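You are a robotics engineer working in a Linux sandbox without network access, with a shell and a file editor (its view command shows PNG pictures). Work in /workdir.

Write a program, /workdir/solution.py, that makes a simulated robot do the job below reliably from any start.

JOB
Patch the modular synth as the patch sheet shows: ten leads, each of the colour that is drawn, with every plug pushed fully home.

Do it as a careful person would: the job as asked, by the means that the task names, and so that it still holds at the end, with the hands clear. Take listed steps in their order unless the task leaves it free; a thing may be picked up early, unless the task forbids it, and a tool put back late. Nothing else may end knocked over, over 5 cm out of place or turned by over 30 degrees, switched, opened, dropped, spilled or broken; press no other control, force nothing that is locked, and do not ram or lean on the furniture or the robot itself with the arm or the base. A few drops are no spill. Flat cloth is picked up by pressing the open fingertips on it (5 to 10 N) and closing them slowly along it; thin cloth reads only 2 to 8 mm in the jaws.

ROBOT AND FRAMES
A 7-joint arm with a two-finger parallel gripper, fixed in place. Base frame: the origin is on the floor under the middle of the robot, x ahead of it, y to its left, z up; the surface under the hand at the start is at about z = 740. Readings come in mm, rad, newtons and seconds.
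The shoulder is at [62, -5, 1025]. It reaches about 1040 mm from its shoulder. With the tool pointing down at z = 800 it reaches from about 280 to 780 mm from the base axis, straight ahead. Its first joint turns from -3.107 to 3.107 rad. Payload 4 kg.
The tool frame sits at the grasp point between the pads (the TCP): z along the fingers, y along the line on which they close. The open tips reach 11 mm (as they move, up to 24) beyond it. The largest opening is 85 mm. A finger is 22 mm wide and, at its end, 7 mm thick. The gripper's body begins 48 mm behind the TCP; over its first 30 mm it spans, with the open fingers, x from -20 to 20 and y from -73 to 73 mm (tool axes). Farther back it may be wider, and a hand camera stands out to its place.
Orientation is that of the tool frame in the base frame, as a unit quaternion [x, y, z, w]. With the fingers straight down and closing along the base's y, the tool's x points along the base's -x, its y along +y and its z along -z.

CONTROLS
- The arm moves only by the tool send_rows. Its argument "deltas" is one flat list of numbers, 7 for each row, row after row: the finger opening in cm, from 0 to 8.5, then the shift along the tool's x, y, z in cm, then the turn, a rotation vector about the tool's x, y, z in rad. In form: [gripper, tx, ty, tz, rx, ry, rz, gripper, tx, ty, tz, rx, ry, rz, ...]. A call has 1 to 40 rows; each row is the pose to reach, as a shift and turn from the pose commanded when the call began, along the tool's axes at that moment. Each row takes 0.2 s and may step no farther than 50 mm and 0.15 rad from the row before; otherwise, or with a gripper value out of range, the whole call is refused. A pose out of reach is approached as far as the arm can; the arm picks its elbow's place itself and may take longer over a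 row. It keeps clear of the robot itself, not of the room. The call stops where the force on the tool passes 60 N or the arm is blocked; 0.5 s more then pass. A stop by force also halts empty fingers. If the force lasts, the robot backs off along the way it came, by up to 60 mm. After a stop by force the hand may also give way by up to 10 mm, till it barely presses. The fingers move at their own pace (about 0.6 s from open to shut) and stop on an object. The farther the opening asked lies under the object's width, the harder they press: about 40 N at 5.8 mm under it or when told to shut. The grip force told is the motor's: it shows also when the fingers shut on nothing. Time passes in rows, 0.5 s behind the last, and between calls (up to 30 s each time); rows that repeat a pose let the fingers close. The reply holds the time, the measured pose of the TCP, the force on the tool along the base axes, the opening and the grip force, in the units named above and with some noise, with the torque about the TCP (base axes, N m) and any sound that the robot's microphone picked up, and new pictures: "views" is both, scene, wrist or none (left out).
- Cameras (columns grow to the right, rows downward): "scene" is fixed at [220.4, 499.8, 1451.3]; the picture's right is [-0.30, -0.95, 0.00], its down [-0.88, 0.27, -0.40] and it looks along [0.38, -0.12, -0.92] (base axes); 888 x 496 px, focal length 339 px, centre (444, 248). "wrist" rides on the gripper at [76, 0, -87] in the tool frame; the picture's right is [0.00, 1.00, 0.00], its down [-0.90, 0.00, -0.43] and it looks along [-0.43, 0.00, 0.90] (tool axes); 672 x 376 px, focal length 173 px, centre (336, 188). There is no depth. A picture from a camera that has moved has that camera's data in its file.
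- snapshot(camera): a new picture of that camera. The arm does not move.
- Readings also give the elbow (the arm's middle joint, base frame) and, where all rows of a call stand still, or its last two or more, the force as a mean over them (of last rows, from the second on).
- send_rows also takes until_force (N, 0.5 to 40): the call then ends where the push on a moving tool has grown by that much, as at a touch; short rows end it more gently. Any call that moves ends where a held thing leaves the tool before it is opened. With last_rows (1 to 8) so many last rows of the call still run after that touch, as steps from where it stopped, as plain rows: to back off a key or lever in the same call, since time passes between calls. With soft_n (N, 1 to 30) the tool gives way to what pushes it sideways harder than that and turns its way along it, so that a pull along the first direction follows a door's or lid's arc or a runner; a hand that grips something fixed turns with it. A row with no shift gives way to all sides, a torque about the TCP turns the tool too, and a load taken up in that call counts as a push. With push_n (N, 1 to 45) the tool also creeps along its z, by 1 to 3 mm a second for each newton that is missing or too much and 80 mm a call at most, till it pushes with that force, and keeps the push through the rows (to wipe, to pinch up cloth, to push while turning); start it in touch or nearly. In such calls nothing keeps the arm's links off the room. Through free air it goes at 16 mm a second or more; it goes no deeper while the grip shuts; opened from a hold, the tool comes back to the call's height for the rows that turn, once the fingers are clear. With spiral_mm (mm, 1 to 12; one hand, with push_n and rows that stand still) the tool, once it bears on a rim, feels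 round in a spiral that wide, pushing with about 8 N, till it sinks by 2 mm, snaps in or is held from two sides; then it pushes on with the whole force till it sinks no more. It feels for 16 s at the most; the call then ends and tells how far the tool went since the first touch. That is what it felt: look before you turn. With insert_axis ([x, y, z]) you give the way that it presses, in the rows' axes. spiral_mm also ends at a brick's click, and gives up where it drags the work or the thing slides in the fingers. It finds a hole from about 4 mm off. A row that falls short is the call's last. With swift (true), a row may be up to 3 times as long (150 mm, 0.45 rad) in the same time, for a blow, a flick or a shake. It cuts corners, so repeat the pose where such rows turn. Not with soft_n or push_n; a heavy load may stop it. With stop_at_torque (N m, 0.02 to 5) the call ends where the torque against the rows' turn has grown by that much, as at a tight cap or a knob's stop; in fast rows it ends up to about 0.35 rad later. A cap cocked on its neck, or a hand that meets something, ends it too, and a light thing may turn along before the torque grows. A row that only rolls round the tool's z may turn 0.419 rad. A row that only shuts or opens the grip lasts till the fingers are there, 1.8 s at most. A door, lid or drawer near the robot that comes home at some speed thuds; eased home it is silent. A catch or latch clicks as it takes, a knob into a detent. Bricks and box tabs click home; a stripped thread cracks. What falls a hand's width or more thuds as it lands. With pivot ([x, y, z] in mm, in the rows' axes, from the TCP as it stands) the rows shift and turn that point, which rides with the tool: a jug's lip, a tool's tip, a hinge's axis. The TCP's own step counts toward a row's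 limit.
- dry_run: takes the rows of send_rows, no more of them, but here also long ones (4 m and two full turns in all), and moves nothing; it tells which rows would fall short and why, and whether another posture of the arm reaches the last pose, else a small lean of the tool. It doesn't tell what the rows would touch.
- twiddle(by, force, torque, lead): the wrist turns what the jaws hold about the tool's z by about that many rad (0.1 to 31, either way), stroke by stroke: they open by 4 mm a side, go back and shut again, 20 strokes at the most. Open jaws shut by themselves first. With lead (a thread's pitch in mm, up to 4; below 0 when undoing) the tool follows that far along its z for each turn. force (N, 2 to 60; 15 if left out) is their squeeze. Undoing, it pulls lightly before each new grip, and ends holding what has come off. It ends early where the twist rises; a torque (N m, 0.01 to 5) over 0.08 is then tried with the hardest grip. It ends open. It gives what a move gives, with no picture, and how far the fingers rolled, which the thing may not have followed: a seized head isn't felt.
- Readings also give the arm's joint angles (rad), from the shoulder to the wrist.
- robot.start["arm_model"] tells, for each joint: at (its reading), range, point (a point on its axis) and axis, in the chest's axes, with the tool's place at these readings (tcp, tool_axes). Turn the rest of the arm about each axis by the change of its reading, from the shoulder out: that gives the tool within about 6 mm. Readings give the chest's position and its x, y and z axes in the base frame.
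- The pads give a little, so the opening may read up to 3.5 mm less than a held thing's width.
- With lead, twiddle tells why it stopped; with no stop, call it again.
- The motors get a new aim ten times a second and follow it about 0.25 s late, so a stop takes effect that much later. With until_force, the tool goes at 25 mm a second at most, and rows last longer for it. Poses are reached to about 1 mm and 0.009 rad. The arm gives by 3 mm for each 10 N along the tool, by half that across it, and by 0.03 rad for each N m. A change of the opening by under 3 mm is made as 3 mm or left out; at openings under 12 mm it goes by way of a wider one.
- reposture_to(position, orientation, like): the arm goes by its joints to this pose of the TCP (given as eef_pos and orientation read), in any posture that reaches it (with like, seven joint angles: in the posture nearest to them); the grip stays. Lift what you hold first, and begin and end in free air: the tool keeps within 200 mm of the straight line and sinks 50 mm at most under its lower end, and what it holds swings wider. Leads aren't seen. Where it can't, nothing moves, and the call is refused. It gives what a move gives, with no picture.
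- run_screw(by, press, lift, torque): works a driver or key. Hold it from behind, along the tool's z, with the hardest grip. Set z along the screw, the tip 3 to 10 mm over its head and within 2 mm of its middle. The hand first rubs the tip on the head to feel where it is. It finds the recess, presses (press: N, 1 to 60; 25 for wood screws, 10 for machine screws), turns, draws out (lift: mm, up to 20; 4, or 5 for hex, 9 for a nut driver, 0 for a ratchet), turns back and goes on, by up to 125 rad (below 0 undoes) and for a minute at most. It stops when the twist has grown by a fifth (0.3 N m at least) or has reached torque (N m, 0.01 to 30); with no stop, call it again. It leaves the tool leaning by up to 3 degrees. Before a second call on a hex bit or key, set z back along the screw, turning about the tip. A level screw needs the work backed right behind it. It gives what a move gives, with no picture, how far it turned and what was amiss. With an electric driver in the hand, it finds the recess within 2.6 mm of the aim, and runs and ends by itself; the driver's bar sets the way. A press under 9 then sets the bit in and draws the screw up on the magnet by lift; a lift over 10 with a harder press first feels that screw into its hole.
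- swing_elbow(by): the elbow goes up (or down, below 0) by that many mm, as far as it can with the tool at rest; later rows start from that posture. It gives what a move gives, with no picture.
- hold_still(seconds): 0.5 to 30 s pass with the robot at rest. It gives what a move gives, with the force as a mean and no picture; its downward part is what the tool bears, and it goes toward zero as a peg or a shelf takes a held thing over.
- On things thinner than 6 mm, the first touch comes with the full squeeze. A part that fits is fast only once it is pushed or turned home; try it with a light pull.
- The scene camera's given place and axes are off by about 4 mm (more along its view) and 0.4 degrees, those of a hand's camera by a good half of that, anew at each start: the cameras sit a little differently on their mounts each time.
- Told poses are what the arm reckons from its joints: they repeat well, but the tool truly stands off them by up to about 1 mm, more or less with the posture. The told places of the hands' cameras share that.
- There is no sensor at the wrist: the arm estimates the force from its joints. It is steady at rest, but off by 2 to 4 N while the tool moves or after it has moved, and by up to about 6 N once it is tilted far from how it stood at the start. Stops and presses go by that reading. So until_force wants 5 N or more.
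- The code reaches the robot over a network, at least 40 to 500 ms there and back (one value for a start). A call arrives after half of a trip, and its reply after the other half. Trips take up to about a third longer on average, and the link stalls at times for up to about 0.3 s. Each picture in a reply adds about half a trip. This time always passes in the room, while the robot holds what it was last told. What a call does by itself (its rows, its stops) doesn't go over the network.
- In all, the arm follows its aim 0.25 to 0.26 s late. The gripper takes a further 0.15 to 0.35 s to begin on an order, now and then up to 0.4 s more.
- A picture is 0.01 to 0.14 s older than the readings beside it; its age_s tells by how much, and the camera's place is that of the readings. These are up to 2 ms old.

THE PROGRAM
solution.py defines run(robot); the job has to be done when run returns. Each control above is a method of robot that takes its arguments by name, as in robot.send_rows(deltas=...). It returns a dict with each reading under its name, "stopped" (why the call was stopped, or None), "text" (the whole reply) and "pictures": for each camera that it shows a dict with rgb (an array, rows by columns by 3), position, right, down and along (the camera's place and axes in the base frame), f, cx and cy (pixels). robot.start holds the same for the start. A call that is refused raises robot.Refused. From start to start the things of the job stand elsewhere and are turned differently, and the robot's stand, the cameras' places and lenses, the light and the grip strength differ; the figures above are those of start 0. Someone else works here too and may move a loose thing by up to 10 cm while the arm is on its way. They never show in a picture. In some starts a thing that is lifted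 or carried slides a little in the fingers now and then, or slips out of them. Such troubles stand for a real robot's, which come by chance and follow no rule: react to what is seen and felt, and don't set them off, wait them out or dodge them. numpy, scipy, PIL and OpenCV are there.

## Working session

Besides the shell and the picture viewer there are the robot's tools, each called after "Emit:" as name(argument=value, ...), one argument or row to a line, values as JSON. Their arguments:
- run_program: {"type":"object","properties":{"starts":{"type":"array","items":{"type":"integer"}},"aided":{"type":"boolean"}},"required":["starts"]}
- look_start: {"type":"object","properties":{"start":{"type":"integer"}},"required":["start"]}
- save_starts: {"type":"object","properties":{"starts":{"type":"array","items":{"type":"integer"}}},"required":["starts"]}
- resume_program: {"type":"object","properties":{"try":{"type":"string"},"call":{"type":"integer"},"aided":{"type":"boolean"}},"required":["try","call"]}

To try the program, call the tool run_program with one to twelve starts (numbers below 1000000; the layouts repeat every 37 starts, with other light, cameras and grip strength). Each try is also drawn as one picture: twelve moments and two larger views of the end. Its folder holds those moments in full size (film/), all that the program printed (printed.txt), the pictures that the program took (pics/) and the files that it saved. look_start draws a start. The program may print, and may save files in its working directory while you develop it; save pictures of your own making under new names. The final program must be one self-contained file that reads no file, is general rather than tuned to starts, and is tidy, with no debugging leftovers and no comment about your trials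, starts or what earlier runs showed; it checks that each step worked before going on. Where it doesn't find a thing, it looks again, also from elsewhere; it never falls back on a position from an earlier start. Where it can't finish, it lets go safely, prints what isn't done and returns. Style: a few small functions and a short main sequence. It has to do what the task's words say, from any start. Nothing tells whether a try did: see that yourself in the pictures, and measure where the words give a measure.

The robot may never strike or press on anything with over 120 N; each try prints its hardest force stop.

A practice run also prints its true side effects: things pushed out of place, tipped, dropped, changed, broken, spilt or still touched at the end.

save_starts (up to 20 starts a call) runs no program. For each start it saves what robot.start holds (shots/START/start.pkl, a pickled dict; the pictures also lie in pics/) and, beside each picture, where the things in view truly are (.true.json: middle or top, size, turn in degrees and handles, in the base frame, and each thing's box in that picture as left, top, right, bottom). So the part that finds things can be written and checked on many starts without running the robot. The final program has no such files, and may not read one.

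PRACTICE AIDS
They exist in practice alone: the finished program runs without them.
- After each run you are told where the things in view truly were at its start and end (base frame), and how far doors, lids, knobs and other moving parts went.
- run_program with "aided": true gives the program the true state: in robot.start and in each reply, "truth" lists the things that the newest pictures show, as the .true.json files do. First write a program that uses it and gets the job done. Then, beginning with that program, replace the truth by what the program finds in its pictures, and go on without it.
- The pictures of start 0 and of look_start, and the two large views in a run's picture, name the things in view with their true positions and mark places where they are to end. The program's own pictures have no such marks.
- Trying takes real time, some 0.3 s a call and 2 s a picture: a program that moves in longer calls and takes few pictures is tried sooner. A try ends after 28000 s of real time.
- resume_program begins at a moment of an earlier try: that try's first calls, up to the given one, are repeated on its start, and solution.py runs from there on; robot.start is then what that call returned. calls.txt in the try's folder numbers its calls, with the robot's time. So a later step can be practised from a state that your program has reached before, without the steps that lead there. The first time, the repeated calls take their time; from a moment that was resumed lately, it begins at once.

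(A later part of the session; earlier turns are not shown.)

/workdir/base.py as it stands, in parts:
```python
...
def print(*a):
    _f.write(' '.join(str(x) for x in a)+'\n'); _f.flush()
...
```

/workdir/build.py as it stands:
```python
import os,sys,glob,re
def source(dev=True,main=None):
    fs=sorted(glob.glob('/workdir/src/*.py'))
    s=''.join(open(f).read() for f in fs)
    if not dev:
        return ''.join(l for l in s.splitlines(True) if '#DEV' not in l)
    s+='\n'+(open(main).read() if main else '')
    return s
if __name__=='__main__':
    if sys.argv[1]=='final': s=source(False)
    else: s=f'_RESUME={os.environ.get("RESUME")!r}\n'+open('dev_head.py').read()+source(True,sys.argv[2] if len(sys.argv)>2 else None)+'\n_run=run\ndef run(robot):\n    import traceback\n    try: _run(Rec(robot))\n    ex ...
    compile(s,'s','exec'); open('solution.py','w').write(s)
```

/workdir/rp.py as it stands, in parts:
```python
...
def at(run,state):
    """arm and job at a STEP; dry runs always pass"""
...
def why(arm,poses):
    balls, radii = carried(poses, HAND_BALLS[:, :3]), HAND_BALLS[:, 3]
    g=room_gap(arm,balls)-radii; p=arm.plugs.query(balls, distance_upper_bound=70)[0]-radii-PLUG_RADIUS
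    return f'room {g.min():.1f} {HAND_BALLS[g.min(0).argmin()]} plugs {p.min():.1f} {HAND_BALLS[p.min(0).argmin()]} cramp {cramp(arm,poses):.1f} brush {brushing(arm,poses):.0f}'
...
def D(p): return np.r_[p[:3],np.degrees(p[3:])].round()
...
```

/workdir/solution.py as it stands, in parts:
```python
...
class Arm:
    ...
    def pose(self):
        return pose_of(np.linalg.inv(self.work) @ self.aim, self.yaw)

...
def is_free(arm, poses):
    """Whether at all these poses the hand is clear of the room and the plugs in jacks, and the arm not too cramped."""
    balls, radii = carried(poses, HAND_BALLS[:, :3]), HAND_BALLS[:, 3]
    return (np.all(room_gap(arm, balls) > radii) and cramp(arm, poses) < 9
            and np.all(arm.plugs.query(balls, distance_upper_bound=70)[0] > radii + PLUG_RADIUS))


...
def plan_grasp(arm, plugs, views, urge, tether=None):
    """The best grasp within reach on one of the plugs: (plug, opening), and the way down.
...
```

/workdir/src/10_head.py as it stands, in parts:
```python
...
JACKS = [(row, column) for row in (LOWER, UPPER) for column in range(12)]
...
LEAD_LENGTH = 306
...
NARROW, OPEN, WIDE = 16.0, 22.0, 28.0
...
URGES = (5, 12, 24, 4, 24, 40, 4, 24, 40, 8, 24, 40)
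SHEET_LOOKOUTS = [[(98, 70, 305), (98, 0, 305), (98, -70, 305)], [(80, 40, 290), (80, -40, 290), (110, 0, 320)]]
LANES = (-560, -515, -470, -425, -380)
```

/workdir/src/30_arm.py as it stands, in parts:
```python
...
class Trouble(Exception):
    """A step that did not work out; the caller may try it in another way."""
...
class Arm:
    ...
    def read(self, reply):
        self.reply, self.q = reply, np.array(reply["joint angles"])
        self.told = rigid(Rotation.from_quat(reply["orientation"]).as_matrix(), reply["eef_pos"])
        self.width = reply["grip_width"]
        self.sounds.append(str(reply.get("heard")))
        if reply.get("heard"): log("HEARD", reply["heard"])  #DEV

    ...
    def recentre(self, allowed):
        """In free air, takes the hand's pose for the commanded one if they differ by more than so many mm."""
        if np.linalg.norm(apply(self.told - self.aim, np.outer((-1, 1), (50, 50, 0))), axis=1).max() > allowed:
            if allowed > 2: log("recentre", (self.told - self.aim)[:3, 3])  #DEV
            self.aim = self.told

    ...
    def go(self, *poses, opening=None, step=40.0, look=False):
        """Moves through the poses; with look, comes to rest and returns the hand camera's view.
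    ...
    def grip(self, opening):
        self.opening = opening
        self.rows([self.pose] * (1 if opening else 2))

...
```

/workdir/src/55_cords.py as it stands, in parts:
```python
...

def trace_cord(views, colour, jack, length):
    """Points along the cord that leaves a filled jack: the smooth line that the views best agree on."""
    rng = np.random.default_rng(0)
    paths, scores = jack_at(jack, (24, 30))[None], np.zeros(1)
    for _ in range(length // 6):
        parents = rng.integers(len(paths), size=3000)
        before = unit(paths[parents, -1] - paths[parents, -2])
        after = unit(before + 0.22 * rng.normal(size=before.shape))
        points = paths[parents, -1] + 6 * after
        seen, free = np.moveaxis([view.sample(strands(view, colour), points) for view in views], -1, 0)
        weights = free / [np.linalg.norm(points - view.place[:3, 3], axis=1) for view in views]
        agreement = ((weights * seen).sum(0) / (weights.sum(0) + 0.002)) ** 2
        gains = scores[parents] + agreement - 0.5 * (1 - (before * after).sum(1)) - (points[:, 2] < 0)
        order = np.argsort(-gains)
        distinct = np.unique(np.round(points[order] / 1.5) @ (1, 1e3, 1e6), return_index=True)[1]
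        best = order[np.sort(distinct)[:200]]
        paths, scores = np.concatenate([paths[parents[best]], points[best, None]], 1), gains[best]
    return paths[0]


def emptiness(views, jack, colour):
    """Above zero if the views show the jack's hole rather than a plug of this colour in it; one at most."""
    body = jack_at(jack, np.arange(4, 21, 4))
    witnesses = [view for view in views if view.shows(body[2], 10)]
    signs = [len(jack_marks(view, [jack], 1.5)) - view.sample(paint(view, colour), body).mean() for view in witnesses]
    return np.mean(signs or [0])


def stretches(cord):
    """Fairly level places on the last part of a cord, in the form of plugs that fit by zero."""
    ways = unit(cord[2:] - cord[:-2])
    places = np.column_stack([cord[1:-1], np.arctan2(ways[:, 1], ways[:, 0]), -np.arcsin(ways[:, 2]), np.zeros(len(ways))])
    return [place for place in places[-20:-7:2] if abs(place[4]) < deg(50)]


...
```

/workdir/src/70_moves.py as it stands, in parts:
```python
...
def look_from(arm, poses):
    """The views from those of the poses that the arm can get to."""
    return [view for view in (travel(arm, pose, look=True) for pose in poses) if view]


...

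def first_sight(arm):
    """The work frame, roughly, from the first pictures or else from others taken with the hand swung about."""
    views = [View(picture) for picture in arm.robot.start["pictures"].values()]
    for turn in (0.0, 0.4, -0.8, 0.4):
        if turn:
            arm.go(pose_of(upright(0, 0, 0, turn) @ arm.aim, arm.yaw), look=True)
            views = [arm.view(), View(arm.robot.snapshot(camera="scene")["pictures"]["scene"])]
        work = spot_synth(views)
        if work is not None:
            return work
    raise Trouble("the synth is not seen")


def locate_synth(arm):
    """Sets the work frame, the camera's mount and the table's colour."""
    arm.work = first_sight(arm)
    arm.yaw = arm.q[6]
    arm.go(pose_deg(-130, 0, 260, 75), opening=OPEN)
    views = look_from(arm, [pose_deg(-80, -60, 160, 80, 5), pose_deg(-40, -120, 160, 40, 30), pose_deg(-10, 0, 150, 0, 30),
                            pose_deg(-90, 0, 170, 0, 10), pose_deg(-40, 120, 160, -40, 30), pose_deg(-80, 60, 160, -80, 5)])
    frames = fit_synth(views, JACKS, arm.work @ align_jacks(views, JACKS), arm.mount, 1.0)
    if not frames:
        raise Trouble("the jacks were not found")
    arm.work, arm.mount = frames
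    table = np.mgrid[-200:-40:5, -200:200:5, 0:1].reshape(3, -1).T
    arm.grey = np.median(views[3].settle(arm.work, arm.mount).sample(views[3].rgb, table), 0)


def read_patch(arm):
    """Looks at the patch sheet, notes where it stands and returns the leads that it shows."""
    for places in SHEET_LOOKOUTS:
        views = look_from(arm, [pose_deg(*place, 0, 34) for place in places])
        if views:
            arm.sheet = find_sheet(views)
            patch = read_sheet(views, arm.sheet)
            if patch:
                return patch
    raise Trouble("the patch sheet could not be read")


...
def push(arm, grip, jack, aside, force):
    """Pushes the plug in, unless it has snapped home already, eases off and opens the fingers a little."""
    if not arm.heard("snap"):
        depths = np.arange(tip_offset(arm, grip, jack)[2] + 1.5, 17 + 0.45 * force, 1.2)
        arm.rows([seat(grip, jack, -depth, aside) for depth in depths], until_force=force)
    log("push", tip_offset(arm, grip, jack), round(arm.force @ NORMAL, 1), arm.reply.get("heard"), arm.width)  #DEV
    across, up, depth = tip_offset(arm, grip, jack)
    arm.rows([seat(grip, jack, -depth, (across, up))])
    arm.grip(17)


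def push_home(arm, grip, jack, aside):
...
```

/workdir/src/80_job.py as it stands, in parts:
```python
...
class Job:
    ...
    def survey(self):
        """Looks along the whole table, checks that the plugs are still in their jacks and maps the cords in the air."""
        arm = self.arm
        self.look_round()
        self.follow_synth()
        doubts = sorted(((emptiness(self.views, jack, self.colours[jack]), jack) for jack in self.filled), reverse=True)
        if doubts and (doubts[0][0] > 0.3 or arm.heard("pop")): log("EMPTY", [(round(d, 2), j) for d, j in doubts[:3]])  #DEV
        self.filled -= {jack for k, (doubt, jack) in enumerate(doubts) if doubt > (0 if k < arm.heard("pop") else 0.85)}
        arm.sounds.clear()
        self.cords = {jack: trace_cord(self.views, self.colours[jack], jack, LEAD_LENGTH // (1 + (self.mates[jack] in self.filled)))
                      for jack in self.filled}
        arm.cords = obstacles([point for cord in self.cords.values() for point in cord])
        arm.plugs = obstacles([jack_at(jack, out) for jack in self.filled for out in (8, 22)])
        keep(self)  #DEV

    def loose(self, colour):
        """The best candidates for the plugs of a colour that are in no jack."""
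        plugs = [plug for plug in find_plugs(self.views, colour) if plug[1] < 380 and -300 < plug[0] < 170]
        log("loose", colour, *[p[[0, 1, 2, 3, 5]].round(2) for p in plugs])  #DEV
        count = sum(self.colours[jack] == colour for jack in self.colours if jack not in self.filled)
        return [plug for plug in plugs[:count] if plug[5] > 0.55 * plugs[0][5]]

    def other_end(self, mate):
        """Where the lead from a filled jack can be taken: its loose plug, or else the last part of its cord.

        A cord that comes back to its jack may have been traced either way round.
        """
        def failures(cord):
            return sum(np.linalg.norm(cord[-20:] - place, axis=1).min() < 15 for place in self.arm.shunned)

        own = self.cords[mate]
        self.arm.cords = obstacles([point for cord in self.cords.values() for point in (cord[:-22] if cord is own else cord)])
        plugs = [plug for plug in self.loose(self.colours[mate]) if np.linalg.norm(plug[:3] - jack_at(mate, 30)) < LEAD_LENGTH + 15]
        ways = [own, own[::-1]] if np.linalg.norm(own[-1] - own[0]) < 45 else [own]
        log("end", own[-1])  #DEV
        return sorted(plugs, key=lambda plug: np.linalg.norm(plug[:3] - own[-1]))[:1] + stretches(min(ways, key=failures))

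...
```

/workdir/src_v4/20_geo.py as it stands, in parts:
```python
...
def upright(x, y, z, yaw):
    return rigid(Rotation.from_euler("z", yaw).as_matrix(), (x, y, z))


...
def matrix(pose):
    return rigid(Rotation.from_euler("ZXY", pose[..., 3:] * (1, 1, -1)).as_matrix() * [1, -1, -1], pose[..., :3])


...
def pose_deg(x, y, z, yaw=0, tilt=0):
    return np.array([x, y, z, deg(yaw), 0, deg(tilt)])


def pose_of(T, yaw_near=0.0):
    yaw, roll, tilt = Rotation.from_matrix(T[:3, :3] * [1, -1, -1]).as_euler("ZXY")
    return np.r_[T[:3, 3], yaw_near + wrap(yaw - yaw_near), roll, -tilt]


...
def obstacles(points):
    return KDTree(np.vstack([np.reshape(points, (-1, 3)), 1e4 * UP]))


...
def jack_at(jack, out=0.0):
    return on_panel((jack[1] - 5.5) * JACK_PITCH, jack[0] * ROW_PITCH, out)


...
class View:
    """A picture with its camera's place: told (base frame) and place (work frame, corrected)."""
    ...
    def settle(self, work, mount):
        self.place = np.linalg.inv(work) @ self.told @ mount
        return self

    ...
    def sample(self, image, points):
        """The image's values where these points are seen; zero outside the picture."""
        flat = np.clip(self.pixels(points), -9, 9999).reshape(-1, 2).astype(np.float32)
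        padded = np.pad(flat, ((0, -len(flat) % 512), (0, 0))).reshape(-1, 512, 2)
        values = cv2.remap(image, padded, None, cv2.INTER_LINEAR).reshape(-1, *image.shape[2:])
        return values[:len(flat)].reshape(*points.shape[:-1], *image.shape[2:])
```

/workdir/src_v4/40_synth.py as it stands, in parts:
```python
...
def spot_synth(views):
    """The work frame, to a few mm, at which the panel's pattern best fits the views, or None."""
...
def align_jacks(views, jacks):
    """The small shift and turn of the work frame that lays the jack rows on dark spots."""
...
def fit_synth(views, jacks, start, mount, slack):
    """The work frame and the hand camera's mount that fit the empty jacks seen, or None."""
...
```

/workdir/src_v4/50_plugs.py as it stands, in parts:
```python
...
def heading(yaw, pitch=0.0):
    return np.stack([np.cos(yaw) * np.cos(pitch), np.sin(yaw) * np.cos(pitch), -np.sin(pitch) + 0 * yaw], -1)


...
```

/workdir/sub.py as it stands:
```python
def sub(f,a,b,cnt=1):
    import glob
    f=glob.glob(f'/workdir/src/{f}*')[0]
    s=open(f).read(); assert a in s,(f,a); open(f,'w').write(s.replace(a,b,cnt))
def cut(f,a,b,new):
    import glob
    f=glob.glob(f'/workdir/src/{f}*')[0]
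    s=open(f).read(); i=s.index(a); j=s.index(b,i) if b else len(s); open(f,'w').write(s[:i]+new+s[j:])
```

```bash
cd /workdir && cat > e10.py <<'E'
from sub import *
sub('55_','''def trace_cord(views, colour, jack, length):
    """Points along the cord that leaves a filled jack: the smooth line that the views best agree on."""
    rng = np.random.default_rng(0)
    paths, scores = jack_at(jack, (24, 30))[None], np.zeros(1)
''','''def trace_cord(views, colour, start, length):
    """Points along the cord that begins with two given ones: the smooth line that the views best agree on."""
    rng = np.random.default_rng(0)
    paths, scores = start[None], np.zeros(1)
''')
sub('55_','def emptiness(','''def plug_of(views, colour, cord, plugs):
    """Of the loose plugs, the one on the cord that leaves a jack (as a list), and none that is joined to another of them."""
    gaps = {}
    for k, plug in enumerate(plugs):
        if np.linalg.norm(plug[:3] - cord[1]) < LEAD_LENGTH + 15:
            back = obstacles(trace_cord(views, colour, plug[:3] - np.outer((14, 20), heading(*plug[3:5])), LEAD_LENGTH)[-15:])
            gap = min(np.linalg.norm(plug[:3] - cord[-1]), back.query(cord[1])[0])
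            if gap < 30 or all(back.query(other[:3])[0] > 25 for other in plugs if other is not plug):
                gaps[k] = gap
    return [plugs[min(gaps, key=gaps.get)]] if gaps else []


def emptiness(''')
sub('80_','''        self.cords = {jack: trace_cord(self.views, self.colours[jack], jack, LEAD_LENGTH // (1 + (self.mates[jack] in self.filled)))
                      for jack in self.filled}
''','''        lengths = {jack: LEAD_LENGTH // (1 + (self.mates[jack] in self.filled)) for jack in self.filled}
        self.cords = {jack: trace_cord(self.views, self.colours[jack], jack_at(jack, (24, 30)), lengths[jack]) for jack in lengths}
''')
sub('80_','''        own = self.cords[mate]
''','''        own, colour = self.cords[mate], self.colours[mate]
''')
cut('80_','        plugs = [plug for plug in self.loose(self.colours[mate])','        ways =','')
cut('80_','        return sorted(plugs, key=lambda plug: np.linalg.norm(plug[:3] - own[-1]))','\n\n','        return plug_of(self.views, colour, own, self.loose(colour)) + stretches(min(ways, key=failures))')
sub('70_','''    arm.grip(17)
''','''    arm.grip(17)
    arm.recentre(1.2)
''')
cut('70_','def locate_synth','def read_patch','''def locate_synth(arm):
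    """Sets the work frame, the camera's mount and the table's colour."""
    for _ in range(2):
        arm.work, arm.yaw = first_sight(arm), arm.q[6]
        arm.go(pose_deg(-130, 0, 260, 75), opening=OPEN)
        views = look_from(arm, [pose_deg(*pose) for pose in PANEL_LOOKOUTS])
        frames = fit_synth(views, JACKS, arm.work @ align_jacks(views, JACKS), arm.mount, 1.0)
        if frames:
            arm.work, arm.mount = frames
            table, view = np.mgrid[-200:-40:5, -200:200:5, 0:1].reshape(3, -1).T, views[len(views) // 2].settle(*frames)
            arm.grey = np.median(view.sample(view.rgb, table), 0)
            return
    raise Trouble("the jacks were not found")


''')
cut('70_','def first_sight','def locate_synth','''def first_sight(arm):
    """The work frame, roughly, from both cameras; the hand is swung about if they do not show the synth."""
    for turn in (0.0, 0.4, -0.8, 0.4):
        arm.go(pose_of(upright(0, 0, 0, turn) @ matrix(arm.pose), arm.yaw))
        work = spot_synth([View(arm.robot.snapshot(camera=camera)["pictures"][camera]) for camera in ("scene", "wrist")])
        if work is not None:
            return work
    raise Trouble("the synth is not seen")


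''')
sub('10_','SHEET_LOOKOUTS =','''PANEL_LOOKOUTS = [(-80, -60, 160, 80, 5), (-40, -120, 160, 40, 30), (-10, 0, 150, 0, 30), (-90, 0, 170, 0, 10), (-40, 120, 160, -40, 30), (-80, 60, 160, -80, 5)]
SHEET_LOOKOUTS =''')
E
python3 e10.py; cat > t54.py <<'E'
from rp import *
import glob
lib.log=lambda *a:None
for run in sys.argv[1:]:
    txt=open(f'runs/{run}/dbg.txt').read(); o=[]
    for m in re.finditer(r'\[(\d+) [^\n]*STEP (\w+) \(1, ([0-46])\)',txt):
        arm,job,c,j=at(run,int(m[1])); mate=job.mates[j]
        if mate not in job.filled: continue
        P=job.loose(c); own=job.cords[mate]
        old=sorted([p for p in P if np.linalg.norm(p[:3]-own[1])<321],key=lambda p:np.linalg.norm(p[:3]-own[-1]))
        new=plug_of(job.views,c,own,P); rest=[p for p in P if not(new and p is new[0])]
        bad=plug_of(job.views,c,own,rest) if len(old)>1 else []
        o.append(f"{c[0]}{j[1]}:{len(P)}/{len(old)}{'=' if (not old and not new) or (old and new and old[0] is new[0]) else 'DIFF'+str([p[[0,1,5]].round(1) for p in old[:1]+new])}{' BAD'+str(bad[0][[0,1,5]].round(1)) if bad else ''}")
    print(run,*o,flush=True)
E
(python3 t54.py 020_start4 020_start2 020_start12 019_start3 > o1.txt 2>&1 &  python3 t54.py 020_start7 020_start8 020_start6 019_start1 > o2.txt 2>&1; wait); cat o1.txt o2.txt
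```

```text
020_start4 y0:3/1= y0:3/1= w1:3/1= b2:3/1= y3:0/0= y3:1/1= r4:3/3= g6:3/1=
020_start2 y0:3/1= w1:3/1= b2:3/1= y3:1/1= r4:3/1= g6:3/1=
020_start12 y0:3/1= w1:3/2= w1:3/2= b2:3/1= y3:1/1= r4:3/1= g6:3/1=
019_start3 y0:3/1= w1:3/1= b2:3/1= y3:1/1= r4:3/1= g6:3/1=
020_start7 y0:3/1= w1:3/1= b2:3/1= y3:1/1= r4:3/1= g6:3/1=
020_start8 y0:3/1= w1:3/1= b2:3/1= y3:1/1= y3:1/1= y3:1/1= y3:1/1= y3:1/1= r4:3/1= g6:3/1=
020_start6 y0:3/1= y0:3/1= y0:3/1= y0:3/1= y0:2/0= y0:3/1= w1:3/1= w1:3/0= w1:3/1= w1:3/1= w1:3/1= b2:3/1= y3:1/1= y3:1/1= r4:3/1= g6:3/1=
019_start1 y0:3/1= w1:3/1= b2:3/1= y3:1/1= y3:1/1= y3:1/1= r4:3/1= g6:3/1=
```

```bash
cd /workdir && python3 - <<'E'
from sub import *
sub('70_','@ matrix(arm.pose), arm.yaw))','@ matrix(arm.pose), arm.pose[3]))')
E
python3 build.py dev && python3 -m pyflakes solution.py 2>&1 | head; cat > t55.py <<'E'
from rp import *
lib.log=lambda *a:None
arm,job,c,j=at('020_start5',614); arm.sheet=np.array([265.23,5.26,-0.02]); arm.shunned=[]
for p in ([118.98,-266.85,5.94,2.83,-0.12,0.6],[123.58,-232.28,6,2.9,0,0.88]):
    try:
        (pl,op),path=plan_grasp(arm,[np.array(p)],job.views,5); print(D(path[-1]),op,why(arm,path[-3:]))
    except Trouble as e: print(e)
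print([is_free(arm,pose_deg(*p,0,34)[None]) for ps in SHEET_LOOKOUTS for p in ps])
arm.sheet=np.array([255,0,0.]); print([is_free(arm,pose_deg(*p,0,34)[None]) for ps in SHEET_LOOKOUTS for p in ps])
E
python3 t55.py
```

```text
python3.13: No module named pyflakes
[ 115. -266.   26.    2.    0.   12.] 28.0 room 2.5 [-11. -14.  24.  -2.] plugs inf [-11. -14.  24.  -2.] cramp 0.0 brush 0
[ 136. -241.   26.   26.    0.   36.] 28.0 room 0.2 [  0. -26. -36.  20.] plugs inf [-11. -14.  24.  -2.] cramp 0.5 brush 0
[np.True_, np.True_, np.True_, np.True_, np.True_, np.True_]
[np.True_, np.True_, np.True_, np.True_, np.True_, np.True_]
```

Emit:
run_program(
  starts=[5,10,9,11,13,14,15,16,17,18,19,20],
)

```text
start 5: the program ran to its end; ended at 4004 s after 1815 calls; force stops 0; side effects: none; picture: runs/021_start5/film.png
truly, at the start (base frame, mm): yellow patch lead middle [312.0, 166.0, 743.0]; yellow patch plug middle [405.0, 183.0, 745.0], turned 90.0 degrees; yellow patch plug middle [405.0, 149.0, 745.0], turned 90.0 degrees; blue patch lead middle [294.0, -26.0, 743.0]; blue patch plug middle [387.0, -19.0, 745.0], turned 84.0 degrees; blue patch plug middle [384.0, -53.0, 745.0], turned 84.0 degrees; yellow patch lead middle [455.0, 397.0, 746.0]; yellow patch plug middle [526.0, 461.0, 745.0], turned 118.0 degrees; yellow patch plug middle [542.0, 431.0, 745.0], turned 118.0 degrees; red patch lead middle [557.0, 376.0, 743.0]; red patch plug middle [466.0, 400.0, 745.0], turned 85.0 degrees; red patch plug middle [463.0, 366.0, 745.0], turned 85.0 degrees; green patch lead middle [382.0, 8.0, 743.0]; green patch plug middle [474.0, 1.0, 745.0], turned 79.0 degrees; green patch plug middle [468.0, -32.0, 745.0], turned 79.0 degrees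; green patch lead middle [365.0, 240.0, 743.0]
truly, at the end (base frame, mm): blue patch plug middle [536.0, 178.0, 798.0], turned 88.0 degrees; yellow patch lead middle [492.0, 180.0, 819.0]; yellow patch plug middle [536.0, 118.0, 798.0], turned 56.0 degrees; red patch lead middle [494.0, 54.0, 810.0]; red patch plug middle [537.0, -2.0, 798.0], turned -90.0 degrees; red patch plug middle [567.0, 58.0, 828.0], turned -7.0 degrees; green patch lead middle [496.0, 98.0, 815.0]; green patch plug middle [537.0, 28.0, 798.0], turned 82.0 degrees; green patch lead middle [487.0, 28.0, 818.0]; green patch plug middle [517.0, 82.0, 780.0], turned -35.0 degrees; green patch plug middle [537.0, -32.0, 798.0], turned 92.0 degrees; red patch lead middle [492.0, 134.0, 821.0]; red patch plug middle [537.0, 58.0, 798.0], turned 87.0 degrees; white patch lead middle [495.0, 151.0, 812.0]; white patch plug middle [536.0, 87.0, 798.0], turned -83.0 degrees; blue patch lead middle [495.0, 88.0, 800.0]
Not done (too many tries at one jack); jacks (row, column) still empty: [(1, 7)]

start 10: the program ran to its end; ended at 2942 s after 1312 calls; force stops 0; side effects: none; picture: runs/021_start10/film.png
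truly, at the start (base frame, mm): yellow patch lead middle [196.0, 357.0, 743.0]; yellow patch plug middle [257.0, 429.0, 745.0], turned 129.0 degrees; yellow patch plug middle [279.0, 402.0, 745.0], turned 129.0 degrees; blue patch lead middle [305.0, 216.0, 745.0]; blue patch plug middle [386.0, 265.0, 746.0], turned 110.0 degrees; blue patch plug middle [400.0, 224.0, 745.0], turned 107.0 degrees; yellow patch lead middle [99.0, 510.0, 744.0]; yellow patch plug middle [126.0, 601.0, 745.0], turned 174.0 degrees; red patch lead middle [247.0, 718.0, 743.0]; red patch plug middle [162.0, 680.0, 745.0], turned 124.0 degrees; red patch plug middle [181.0, 652.0, 745.0], turned 124.0 degrees; green patch lead middle [289.0, 233.0, 746.0]; green patch plug middle [334.0, 314.0, 746.0], turned 140.0 degrees; green patch plug middle [361.0, 295.0, 746.0], turned 142.0 degrees; green patch lead middle [176.0, 426.0, 743.0]; green patch plug middle [220.0, 509.0, 745.0], turned 141.0 degrees
truly, at the end (base frame, mm): yellow patch lead middle [217.0, 552.0, 855.0]; blue patch lead middle [261.0, 506.0, 852.0]; blue patch plug middle [328.0, 521.0, 798.0], turned 134.0 degrees; yellow patch lead middle [301.0, 471.0, 831.0]; yellow patch plug middle [371.0, 478.0, 798.0], turned 129.0 degrees; red patch lead middle [390.0, 376.0, 827.0]; red patch plug middle [455.0, 392.0, 798.0], turned -48.0 degrees; red patch plug middle [434.0, 456.0, 827.0], turned -1.0 degrees; green patch lead middle [355.0, 421.0, 841.0]; green patch plug middle [434.0, 414.0, 798.0], turned 127.0 degrees; green patch lead middle [391.0, 386.0, 839.0]; green patch plug middle [413.0, 477.0, 827.0], turned -118.0 degrees; green patch plug middle [476.0, 371.0, 798.0], turned 138.0 degrees; red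 patch lead middle [328.0, 448.0, 845.0]; red patch plug middle [413.0, 435.0, 798.0], turned 134.0 degrees; white patch lead middle [318.0, 447.0, 837.0]

start 9: the program ran to its end; ended at 2443 s after 1229 calls; force stops 0; side effects: none; picture: runs/021_start9/film.png
truly, at the start (base frame, mm): yellow patch lead middle [274.0, 421.0, 743.0]; yellow patch plug middle [318.0, 505.0, 745.0], turned 142.0 degrees; yellow patch plug middle [345.0, 484.0, 745.0], turned 142.0 degrees; blue patch lead middle [404.0, 277.0, 743.0]; blue patch plug middle [463.0, 350.0, 745.0], turned 131.0 degrees; blue patch plug middle [486.0, 325.0, 745.0], turned 131.0 degrees; yellow patch lead middle [63.0, 606.0, 743.0]; yellow patch plug middle [148.0, 647.0, 745.0], turned 105.0 degrees; yellow patch plug middle [157.0, 614.0, 745.0], turned 105.0 degrees; red patch lead middle [373.0, 803.0, 743.0]; red patch plug middle [305.0, 747.0, 745.0], turned 127.0 degrees; red patch plug middle [325.0, 720.0, 745.0], turned 127.0 degrees; green patch lead middle [332.0, 301.0, 743.0]; green patch plug middle [382.0, 380.0, 745.0], turned 138.0 degrees; green patch plug middle [407.0, 357.0, 745.0], turned 138.0 degrees; green patch lead middle [224.0, 471.0, 743.0]
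truly, at the end (base frame, mm): yellow patch lead middle [298.0, 591.0, 853.0]; blue patch lead middle [342.0, 547.0, 855.0]; blue patch plug middle [410.0, 557.0, 798.0], turned 129.0 degrees; yellow patch lead middle [372.0, 523.0, 828.0]; yellow patch plug middle [451.0, 514.0, 798.0], turned 132.0 degrees; red patch lead middle [464.0, 421.0, 853.0]; red patch plug middle [514.0, 491.0, 827.0], turned -68.0 degrees; red patch plug middle [534.0, 427.0, 798.0], turned -48.0 degrees; green patch lead middle [433.0, 463.0, 829.0]; green patch plug middle [514.0, 449.0, 798.0], turned 133.0 degrees; green patch lead middle [472.0, 419.0, 847.0]; green patch plug middle [555.0, 405.0, 798.0], turned 128.0 degrees; green patch plug middle [494.0, 512.0, 827.0], turned 113.0 degrees; red patch lead middle [409.0, 485.0, 840.0]; red patch plug middle [493.0, 470.0, 798.0], turned 128.0 degrees; white patch lead middle [404.0, 477.0, 835.0]

start 11: the program ran to its end; ended at 2647 s after 1170 calls; force stops 0; side effects: none; picture: runs/021_start11/film.png
truly, at the start (base frame, mm): yellow patch lead middle [355.0, 361.0, 743.0]; yellow patch plug middle [411.0, 437.0, 745.0], turned 133.0 degrees; yellow patch plug middle [434.0, 413.0, 745.0], turned 133.0 degrees; blue patch lead middle [473.0, 203.0, 743.0]; blue patch plug middle [529.0, 279.0, 745.0], turned 133.0 degrees; blue patch plug middle [552.0, 255.0, 745.0], turned 134.0 degrees; yellow patch lead middle [165.0, 537.0, 743.0]; yellow patch plug middle [232.0, 604.0, 745.0], turned 125.0 degrees; yellow patch plug middle [251.0, 576.0, 745.0], turned 125.0 degrees; red patch plug middle [346.0, 735.0, 745.0], turned 116.0 degrees; red patch plug middle [361.0, 704.0, 745.0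], turned 116.0 degrees; green patch lead middle [460.0, 260.0, 743.0]; green patch plug middle [510.0, 337.0, 745.0], turned 137.0 degrees; green patch plug middle [528.0, 326.0, 745.0], turned 142.0 degrees; green patch lead middle [279.0, 427.0, 743.0]; green patch plug middle [348.0, 491.0, 745.0], turned 122.0 degrees
truly, at the end (base frame, mm): yellow patch lead middle [355.0, 547.0, 855.0]; blue patch lead middle [396.0, 504.0, 849.0]; blue patch plug middle [466.0, 513.0, 798.0], turned 126.0 degrees; yellow patch lead middle [428.0, 473.0, 842.0]; yellow patch plug middle [507.0, 469.0, 798.0], turned 127.0 degrees; red patch lead middle [514.0, 385.0, 839.0]; red patch plug middle [590.0, 382.0, 798.0], turned -57.0 degrees; red patch plug middle [570.0, 446.0, 827.0], turned 55.0 degrees; green patch lead middle [493.0, 405.0, 843.0]; green patch plug middle [569.0, 404.0, 798.0], turned 137.0 degrees; green patch plug middle [529.0, 489.0, 827.0], turned 116.0 degrees; green patch lead middle [528.0, 373.0, 846.0]; green patch plug middle [611.0, 360.0, 798.0], turned 151.0 degrees; green patch plug middle [550.0, 468.0, 827.0], turned 99.0 degrees; red patch lead middle [465.0, 438.0, 844.0]; red patch plug middle [549.0, 425.0, 798.0], turned 156.0 degrees

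start 13: the program ran to its end; ended at 2899 s after 1181 calls; force stops 0; side effects: none; picture: runs/021_start13/film.png
truly, at the start (base frame, mm): yellow patch lead middle [178.0, 404.0, 743.0]; yellow patch plug middle [231.0, 481.0, 745.0], turned 135.0 degrees; yellow patch plug middle [255.0, 457.0, 745.0], turned 135.0 degrees; blue patch lead middle [280.0, 215.0, 744.0]; blue patch plug middle [344.0, 287.0, 745.0], turned 132.0 degrees; blue patch plug middle [359.0, 259.0, 745.0], turned 132.0 degrees; yellow patch lead middle [11.0, 603.0, 743.0]; yellow patch plug middle [90.0, 655.0, 745.0], turned 113.0 degrees; yellow patch plug middle [103.0, 624.0, 745.0], turned 113.0 degrees; red patch lead middle [292.0, 782.0, 743.0]; red patch plug middle [203.0, 756.0, 745.0], turned 115.0 degrees; red patch plug middle [217.0, 725.0, 745.0], turned 115.0 degrees; green patch lead middle [257.0, 261.0, 743.0]; green patch plug middle [298.0, 345.0, 745.0], turned 145.0 degrees; green patch plug middle [325.0, 325.0, 745.0], turned 145.0 degrees; green patch lead middle [119.0, 445.0, 747.0]
truly, at the end (base frame, mm): yellow patch lead middle [185.0, 547.0, 855.0]; yellow patch plug middle [253.0, 564.0, 798.0], turned 138.0 degrees; yellow patch plug middle [226.0, 625.0, 827.0], turned 120.0 degrees; blue patch lead middle [230.0, 509.0, 849.0]; blue patch plug middle [299.0, 526.0, 798.0], turned 138.0 degrees; blue patch plug middle [272.0, 587.0, 827.0], turned 110.0 degrees; yellow patch lead middle [266.0, 481.0, 840.0]; yellow patch plug middle [345.0, 487.0, 798.0], turned 133.0 degrees; yellow patch plug middle [295.0, 567.0, 827.0], turned 113.0 degrees; red patch lead middle [362.0, 405.0, 832.0]; red patch plug middle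 [437.0, 410.0, 798.0], turned -34.0 degrees; red patch plug middle [410.0, 472.0, 827.0], turned 81.0 degrees; green patch lead middle [337.0, 423.0, 842.0]; green patch plug middle [414.0, 430.0, 798.0], turned 145.0 degrees; green patch plug middle [364.0, 510.0, 827.0], turned 109.0 degrees; green patch lead middle [373.0, 401.0, 837.0]

start 14: the program ran to its end; ended at 3037 s after 1385 calls; force stops 0; side effects: none; picture: runs/021_start14/film.png
truly, at the start (base frame, mm): yellow patch lead middle [407.0, 69.0, 743.0]; yellow patch plug middle [501.0, 73.0, 745.0], turned 82.0 degrees; yellow patch plug middle [496.0, 40.0, 745.0], turned 82.0 degrees; blue patch lead middle [422.0, -161.0, 743.0]; blue patch plug middle [514.0, -141.0, 745.0], turned 92.0 degrees; blue patch plug middle [515.0, -175.0, 745.0], turned 92.0 degrees; yellow patch lead middle [376.0, 293.0, 743.0]; yellow patch plug middle [471.0, 294.0, 745.0], turned 80.0 degrees; yellow patch plug middle [465.0, 261.0, 745.0], turned 80.0 degrees; green patch lead middle [395.0, -24.0, 745.0]; green patch plug middle [479.0, -69.0, 745.0], turned 54.0 degrees; green patch plug middle [451.0, -98.0, 745.0], turned 47.0 degrees; green patch lead middle [405.0, 124.0, 743.0]; green patch plug middle [496.0, 149.0, 745.0], turned 94.0 degrees; green patch plug middle [499.0, 115.0, 745.0], turned 94.0 degrees; red patch lead middle [385.0, -264.0, 743.0]
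truly, at the end (base frame, mm): yellow patch lead middle [510.0, 183.0, 855.0]; blue patch lead middle [511.0, 120.0, 848.0]; blue patch plug middle [571.0, 85.0, 798.0], turned 89.0 degrees; yellow patch lead middle [516.0, 82.0, 840.0]; yellow patch plug middle [574.0, 25.0, 798.0], turned 81.0 degrees; red patch lead middle [518.0, -77.0, 830.0]; red patch plug middle [606.0, -34.0, 828.0], turned 86.0 degrees; red patch plug middle [579.0, -95.0, 798.0], turned -87.0 degrees; green patch lead middle [579.0, -32.0, 832.0]; green patch plug middle [604.0, 26.0, 827.0], turned -110.0 degrees; green patch plug middle [578.0, -65.0, 798.0], turned -80.0 degrees; green patch lead middle [530.0, -58.0, 851.0]; green patch plug middle [604.0, -4.0, 828.0], turned -126.0 degrees; green patch plug middle [581.0, -125.0, 798.0], turned 96.0 degrees; red patch lead middle [533.0, 28.0, 846.0]; red patch plug middle [577.0, -35.0, 798.0], turned 92.0 degrees

start 15: the program ran to its end; ended at 2795 s after 1393 calls; force stops 0; side effects: none; picture: runs/021_start15/film.png
truly, at the start (base frame, mm): yellow patch lead middle [376.0, 148.0, 743.0]; yellow patch plug middle [467.0, 173.0, 745.0], turned 95.0 degrees; yellow patch plug middle [470.0, 139.0, 745.0], turned 95.0 degrees; blue patch lead middle [401.0, -34.0, 743.0]; blue patch plug middle [495.0, -30.0, 745.0], turned 82.0 degrees; blue patch plug middle [490.0, -64.0, 745.0], turned 82.0 degrees; yellow patch lead middle [274.0, 362.0, 742.0]; yellow patch plug middle [367.0, 377.0, 745.0], turned 88.0 degrees; yellow patch plug middle [366.0, 343.0, 746.0], turned 88.0 degrees; red patch lead middle [715.0, 399.0, 743.0]; red patch plug middle [621.0, 398.0, 745.0], turned 101.0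 degrees; red patch plug middle [628.0, 364.0, 745.0], turned 101.0 degrees; green patch lead middle [364.0, 24.0, 743.0]; green patch plug middle [457.0, 40.0, 745.0], turned 89.0 degrees; green patch plug middle [456.0, 6.0, 745.0], turned 89.0 degrees; green patch lead middle [349.0, 249.0, 743.0]
truly, at the end (base frame, mm): yellow patch lead middle [499.0, 277.0, 833.0]; blue patch lead middle [493.0, 203.0, 852.0]; blue patch plug middle [551.0, 163.0, 798.0], turned 88.0 degrees; yellow patch lead middle [498.0, 162.0, 836.0]; yellow patch plug middle [552.0, 103.0, 798.0], turned 89.0 degrees; red patch lead middle [496.0, 27.0, 845.0]; red patch plug middle [582.0, 43.0, 827.0], turned -139.0 degrees; red patch plug middle [554.0, -17.0, 798.0], turned -91.0 degrees; green patch lead middle [500.0, 75.0, 835.0]; green patch plug middle [581.0, 103.0, 827.0], turned -175.0 degrees; green patch plug middle [553.0, 13.0, 798.0], turned 91.0 degrees; green patch lead middle [519.0, -6.0, 860.0]; green patch plug middle [582.0, 73.0, 827.0], turned 154.0 degrees; green patch plug middle [554.0, -47.0, 798.0], turned 92.0 degrees; red patch lead middle [497.0, 107.0, 846.0]; red patch plug middle [553.0, 43.0, 798.0], turned 98.0 degrees

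start 16: the program ran to its end; ended at 2665 s after 1278 calls; force stops 0; side effects: none; picture: runs/021_start16/film.png
truly, at the start (base frame, mm): yellow patch lead middle [236.0, 340.0, 743.0]; yellow patch plug middle [295.0, 414.0, 745.0], turned 131.0 degrees; yellow patch plug middle [317.0, 388.0, 745.0], turned 131.0 degrees; blue patch lead middle [390.0, 175.0, 743.0]; blue patch plug middle [445.0, 252.0, 745.0], turned 134.0 degrees; blue patch plug middle [468.0, 227.0, 745.0], turned 134.0 degrees; yellow patch lead middle [52.0, 463.0, 743.0]; yellow patch plug middle [100.0, 544.0, 745.0], turned 139.0 degrees; yellow patch plug middle [126.0, 521.0, 745.0], turned 139.0 degrees; red patch lead middle [266.0, 738.0, 743.0]; red patch plug middle [202.0, 669.0, 745.0], turned 148.0 degrees; red patch plug middle [231.0, 651.0, 745.0], turned 148.0 degrees; green patch lead middle [317.0, 239.0, 743.0]; green patch plug middle [387.0, 301.0, 745.0], turned 121.0 degrees; green patch plug middle [405.0, 272.0, 745.0], turned 121.0 degrees; green patch lead middle [176.0, 377.0, 743.0]
truly, at the end (base frame, mm): yellow patch lead middle [243.0, 479.0, 871.0]; yellow patch plug middle [296.0, 492.0, 798.0], turned 137.0 degrees; yellow patch plug middle [273.0, 555.0, 827.0], turned 47.0 degrees; blue patch lead middle [269.0, 439.0, 849.0]; blue patch plug middle [340.0, 451.0, 798.0], turned 129.0 degrees; blue patch plug middle [317.0, 513.0, 827.0], turned 97.0 degrees; yellow patch lead middle [303.0, 409.0, 840.0]; yellow patch plug middle [383.0, 409.0, 798.0], turned 129.0 degrees; yellow patch plug middle [339.0, 493.0, 827.0], turned 129.0 degrees; red patch lead middle [395.0, 318.0, 840.0]; red patch plug middle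 [447.0, 389.0, 827.0], turned -10.0 degrees; red patch plug middle [470.0, 326.0, 798.0], turned -50.0 degrees; green patch lead middle [416.0, 339.0, 850.0]; green patch plug middle [404.0, 430.0, 827.0], turned -133.0 degrees; green patch plug middle [448.0, 347.0, 798.0], turned 145.0 degrees; green patch lead middle [407.0, 316.0, 844.0]

start 17: the program ran to its end; ended at 2717 s after 1251 calls; force stops 0; side effects: none; picture: runs/021_start17/film.png
truly, at the start (base frame, mm): yellow patch lead middle [202.0, 338.0, 743.0]; yellow patch plug middle [246.0, 421.0, 745.0], turned 142.0 degrees; yellow patch plug middle [273.0, 400.0, 745.0], turned 142.0 degrees; blue patch lead middle [329.0, 167.0, 743.0]; blue patch plug middle [376.0, 248.0, 745.0], turned 139.0 degrees; blue patch plug middle [402.0, 226.0, 745.0], turned 139.0 degrees; yellow patch lead middle [20.0, 451.0, 743.0]; yellow patch plug middle [65.0, 534.0, 745.0], turned 141.0 degrees; yellow patch plug middle [91.0, 512.0, 745.0], turned 141.0 degrees; red patch lead middle [223.0, 791.0, 743.0]; red patch plug middle [180.0, 708.0, 745.0], turned 163.0 degrees; red patch plug middle [212.0, 698.0, 745.0], turned 163.0 degrees; green patch lead middle [320.0, 244.0, 743.0]; green patch plug middle [355.0, 331.0, 745.0], turned 147.0 degrees; green patch plug middle [384.0, 313.0, 745.0], turned 147.0 degrees; green patch lead middle [149.0, 396.0, 743.0]
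truly, at the end (base frame, mm): yellow patch lead middle [197.0, 530.0, 855.0]; yellow patch plug middle [267.0, 537.0, 798.0], turned 132.0 degrees; yellow patch plug middle [248.0, 601.0, 827.0], turned 114.0 degrees; blue patch lead middle [236.0, 485.0, 848.0]; blue patch plug middle [307.0, 493.0, 798.0], turned 135.0 degrees; blue patch plug middle [288.0, 557.0, 827.0], turned 96.0 degrees; yellow patch lead middle [268.0, 454.0, 838.0]; yellow patch plug middle [347.0, 449.0, 798.0], turned 125.0 degrees; yellow patch plug middle [309.0, 535.0, 827.0], turned 106.0 degrees; red patch lead middle [353.0, 371.0, 827.0]; red patch plug middle [428.0, 360.0, 798.0], turned -42.0 degrees; red patch plug middle [410.0, 424.0, 827.0], turned 29.0 degrees; green patch lead middle [329.0, 389.0, 835.0]; green patch plug middle [408.0, 382.0, 798.0], turned 127.0 degrees; green patch plug middle [369.0, 468.0, 827.0], turned 106.0 degrees; green patch lead middle [364.0, 360.0, 828.0]

start 18: the program ran to its end; ended at 2429 s after 1178 calls; force stops 0; side effects: none; picture: runs/021_start18/film.png
truly, at the start (base frame, mm): yellow patch lead middle [378.0, -21.0, 743.0]; yellow patch plug middle [473.0, -22.0, 745.0], turned 79.0 degrees; yellow patch plug middle [466.0, -55.0, 745.0], turned 79.0 degrees; blue patch lead middle [294.0, -229.0, 743.0]; blue patch plug middle [387.0, -216.0, 745.0], turned 87.0 degrees; blue patch plug middle [385.0, -250.0, 745.0], turned 87.0 degrees; yellow patch lead middle [346.0, 197.0, 743.0]; yellow patch plug middle [435.0, 228.0, 745.0], turned 98.0 degrees; yellow patch plug middle [440.0, 194.0, 745.0], turned 98.0 degrees; red patch plug middle [582.0, 211.0, 745.0], turned 90.0 degrees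; green patch lead middle [379.0, -167.0, 743.0]; green patch plug middle [473.0, -164.0, 745.0], turned 81.0 degrees; green patch plug middle [468.0, -197.0, 745.0], turned 81.0 degrees; green patch lead middle [345.0, 31.0, 743.0]; green patch plug middle [437.0, 51.0, 745.0], turned 92.0 degrees; green patch plug middle [438.0, 17.0, 745.0], turned 92.0 degrees
truly, at the end (base frame, mm): yellow patch lead middle [475.0, 81.0, 850.0]; yellow patch plug middle [562.0, 95.0, 827.0], turned 80.0 degrees; blue patch lead middle [475.0, 19.0, 847.0]; blue patch plug middle [531.0, -24.0, 798.0], turned 87.0 degrees; blue patch plug middle [562.0, 35.0, 827.0], turned 51.0 degrees; yellow patch lead middle [479.0, -23.0, 829.0]; yellow patch plug middle [531.0, -84.0, 798.0], turned 82.0 degrees; yellow patch plug middle [561.0, 5.0, 827.0], turned 56.0 degrees; red patch lead middle [478.0, -148.0, 841.0]; red patch plug middle [529.0, -204.0, 798.0], turned -93.0 degrees; red patch plug middle [559.0, -145.0, 827.0], turned 26.0 degrees; green patch lead middle [478.0, -113.0, 833.0]; green patch plug middle [560.0, -85.0, 827.0], turned -123.0 degrees; green patch plug middle [529.0, -174.0, 798.0], turned 87.0 degrees; green patch lead middle [479.0, -167.0, 847.0]; green patch plug middle [529.0, -234.0, 798.0], turned 94.0 degrees

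start 19: the program ran to its end; ended at 2842 s after 1290 calls; force stops 0; side effects: none; picture: runs/021_start19/film.png
truly, at the start (base frame, mm): yellow patch lead middle [371.0, 125.0, 743.0]; yellow patch plug middle [465.0, 129.0, 745.0], turned 82.0 degrees; yellow patch plug middle [461.0, 95.0, 745.0], turned 82.0 degrees; blue patch lead middle [372.0, -102.0, 743.0]; blue patch plug middle [463.0, -78.0, 745.0], turned 94.0 degrees; blue patch plug middle [466.0, -112.0, 745.0], turned 94.0 degrees; yellow patch lead middle [376.0, 321.0, 744.0]; yellow patch plug middle [454.0, 371.0, 745.0], turned 110.0 degrees; yellow patch plug middle [468.0, 341.0, 745.0], turned 113.0 degrees; red patch lead middle [632.0, 315.0, 743.0]; red patch plug middle [560.0, 376.0, 745.0], turned 60.0 degrees; red patch plug middle [543.0, 347.0, 745.0], turned 60.0 degrees; green patch lead middle [331.0, -7.0, 743.0]; green patch plug middle [425.0, -8.0, 745.0], turned 79.0 degrees; green patch plug middle [417.0, -41.0, 745.0], turned 78.0 degrees; green patch lead middle [369.0, 187.0, 743.0]
truly, at the end (base frame, mm): yellow patch lead middle [474.0, 212.0, 855.0]; yellow patch plug middle [529.0, 168.0, 798.0], turned 89.0 degrees; yellow patch plug middle [561.0, 227.0, 827.0], turned 59.0 degrees; blue patch lead middle [471.0, 152.0, 846.0]; blue patch plug middle [527.0, 108.0, 798.0], turned 85.0 degrees; blue patch plug middle [559.0, 167.0, 827.0], turned 51.0 degrees; yellow patch lead middle [472.0, 107.0, 842.0]; yellow patch plug middle [525.0, 48.0, 798.0], turned 87.0 degrees; yellow patch plug middle [558.0, 137.0, 827.0], turned 70.0 degrees; red patch lead middle [467.0, -21.0, 838.0]; red patch plug middle [553.0,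 -13.0, 827.0], turned -147.0 degrees; red patch plug middle [521.0, -72.0, 798.0], turned -96.0 degrees; green patch lead middle [471.0, 16.0, 829.0]; green patch plug middle [522.0, -42.0, 798.0], turned 91.0 degrees; green patch plug middle [555.0, 47.0, 827.0], turned 57.0 degrees; green patch lead middle [480.0, -29.0, 848.0]

start 20: the program ran to its end; ended at 2771 s after 1357 calls; force stops 0; side effects: none; picture: runs/021_start20/film.png
truly, at the start (base frame, mm): yellow patch lead middle [281.0, 387.0, 743.0]; yellow patch plug middle [348.0, 453.0, 745.0], turned 124.0 degrees; yellow patch plug middle [367.0, 424.0, 745.0], turned 124.0 degrees; blue patch lead middle [401.0, 214.0, 743.0]; blue patch plug middle [469.0, 280.0, 745.0], turned 126.0 degrees; blue patch plug middle [486.0, 252.0, 745.0], turned 123.0 degrees; yellow patch lead middle [102.0, 429.0, 743.0]; yellow patch plug middle [115.0, 523.0, 746.0], turned 161.0 degrees; yellow patch plug middle [154.0, 509.0, 746.0], turned 159.0 degrees; red patch lead middle [250.0, 775.0, 743.0]; red patch plug middle [221.0, 686.0, 745.0], turned 172.0 degrees; red patch plug middle [254.0, 681.0, 745.0], turned 172.0 degrees; green patch lead middle [370.0, 267.0, 743.0]; green patch plug middle [424.0, 343.0, 745.0], turned 134.0 degrees; green patch plug middle [449.0, 320.0, 745.0], turned 134.0 degrees; green patch lead middle [193.0, 404.0, 743.0]
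truly, at the end (base frame, mm): yellow patch lead middle [286.0, 536.0, 855.0]; blue patch lead middle [325.0, 494.0, 848.0]; blue patch plug middle [396.0, 501.0, 798.0], turned 127.0 degrees; yellow patch lead middle [425.0, 463.0, 822.0]; yellow patch plug middle [437.0, 457.0, 798.0], turned 130.0 degrees; red patch lead middle [444.0, 377.0, 826.0]; red patch plug middle [518.0, 368.0, 798.0], turned -48.0 degrees; red patch plug middle [499.0, 432.0, 827.0], turned 18.0 degrees; green patch lead middle [421.0, 409.0, 824.0]; green patch plug middle [498.0, 390.0, 798.0], turned 142.0 degrees; green patch lead middle [451.0, 379.0, 818.0]; green patch plug middle [479.0, 455.0, 827.0], turned -167.0 degrees; green patch plug middle [538.0, 346.0, 798.0], turned 140.0 degrees; red patch lead middle [392.0, 429.0, 842.0]; red patch plug middle [477.0, 413.0, 798.0], turned 131.0 degrees; white patch lead middle [381.0, 452.0, 835.0]
```

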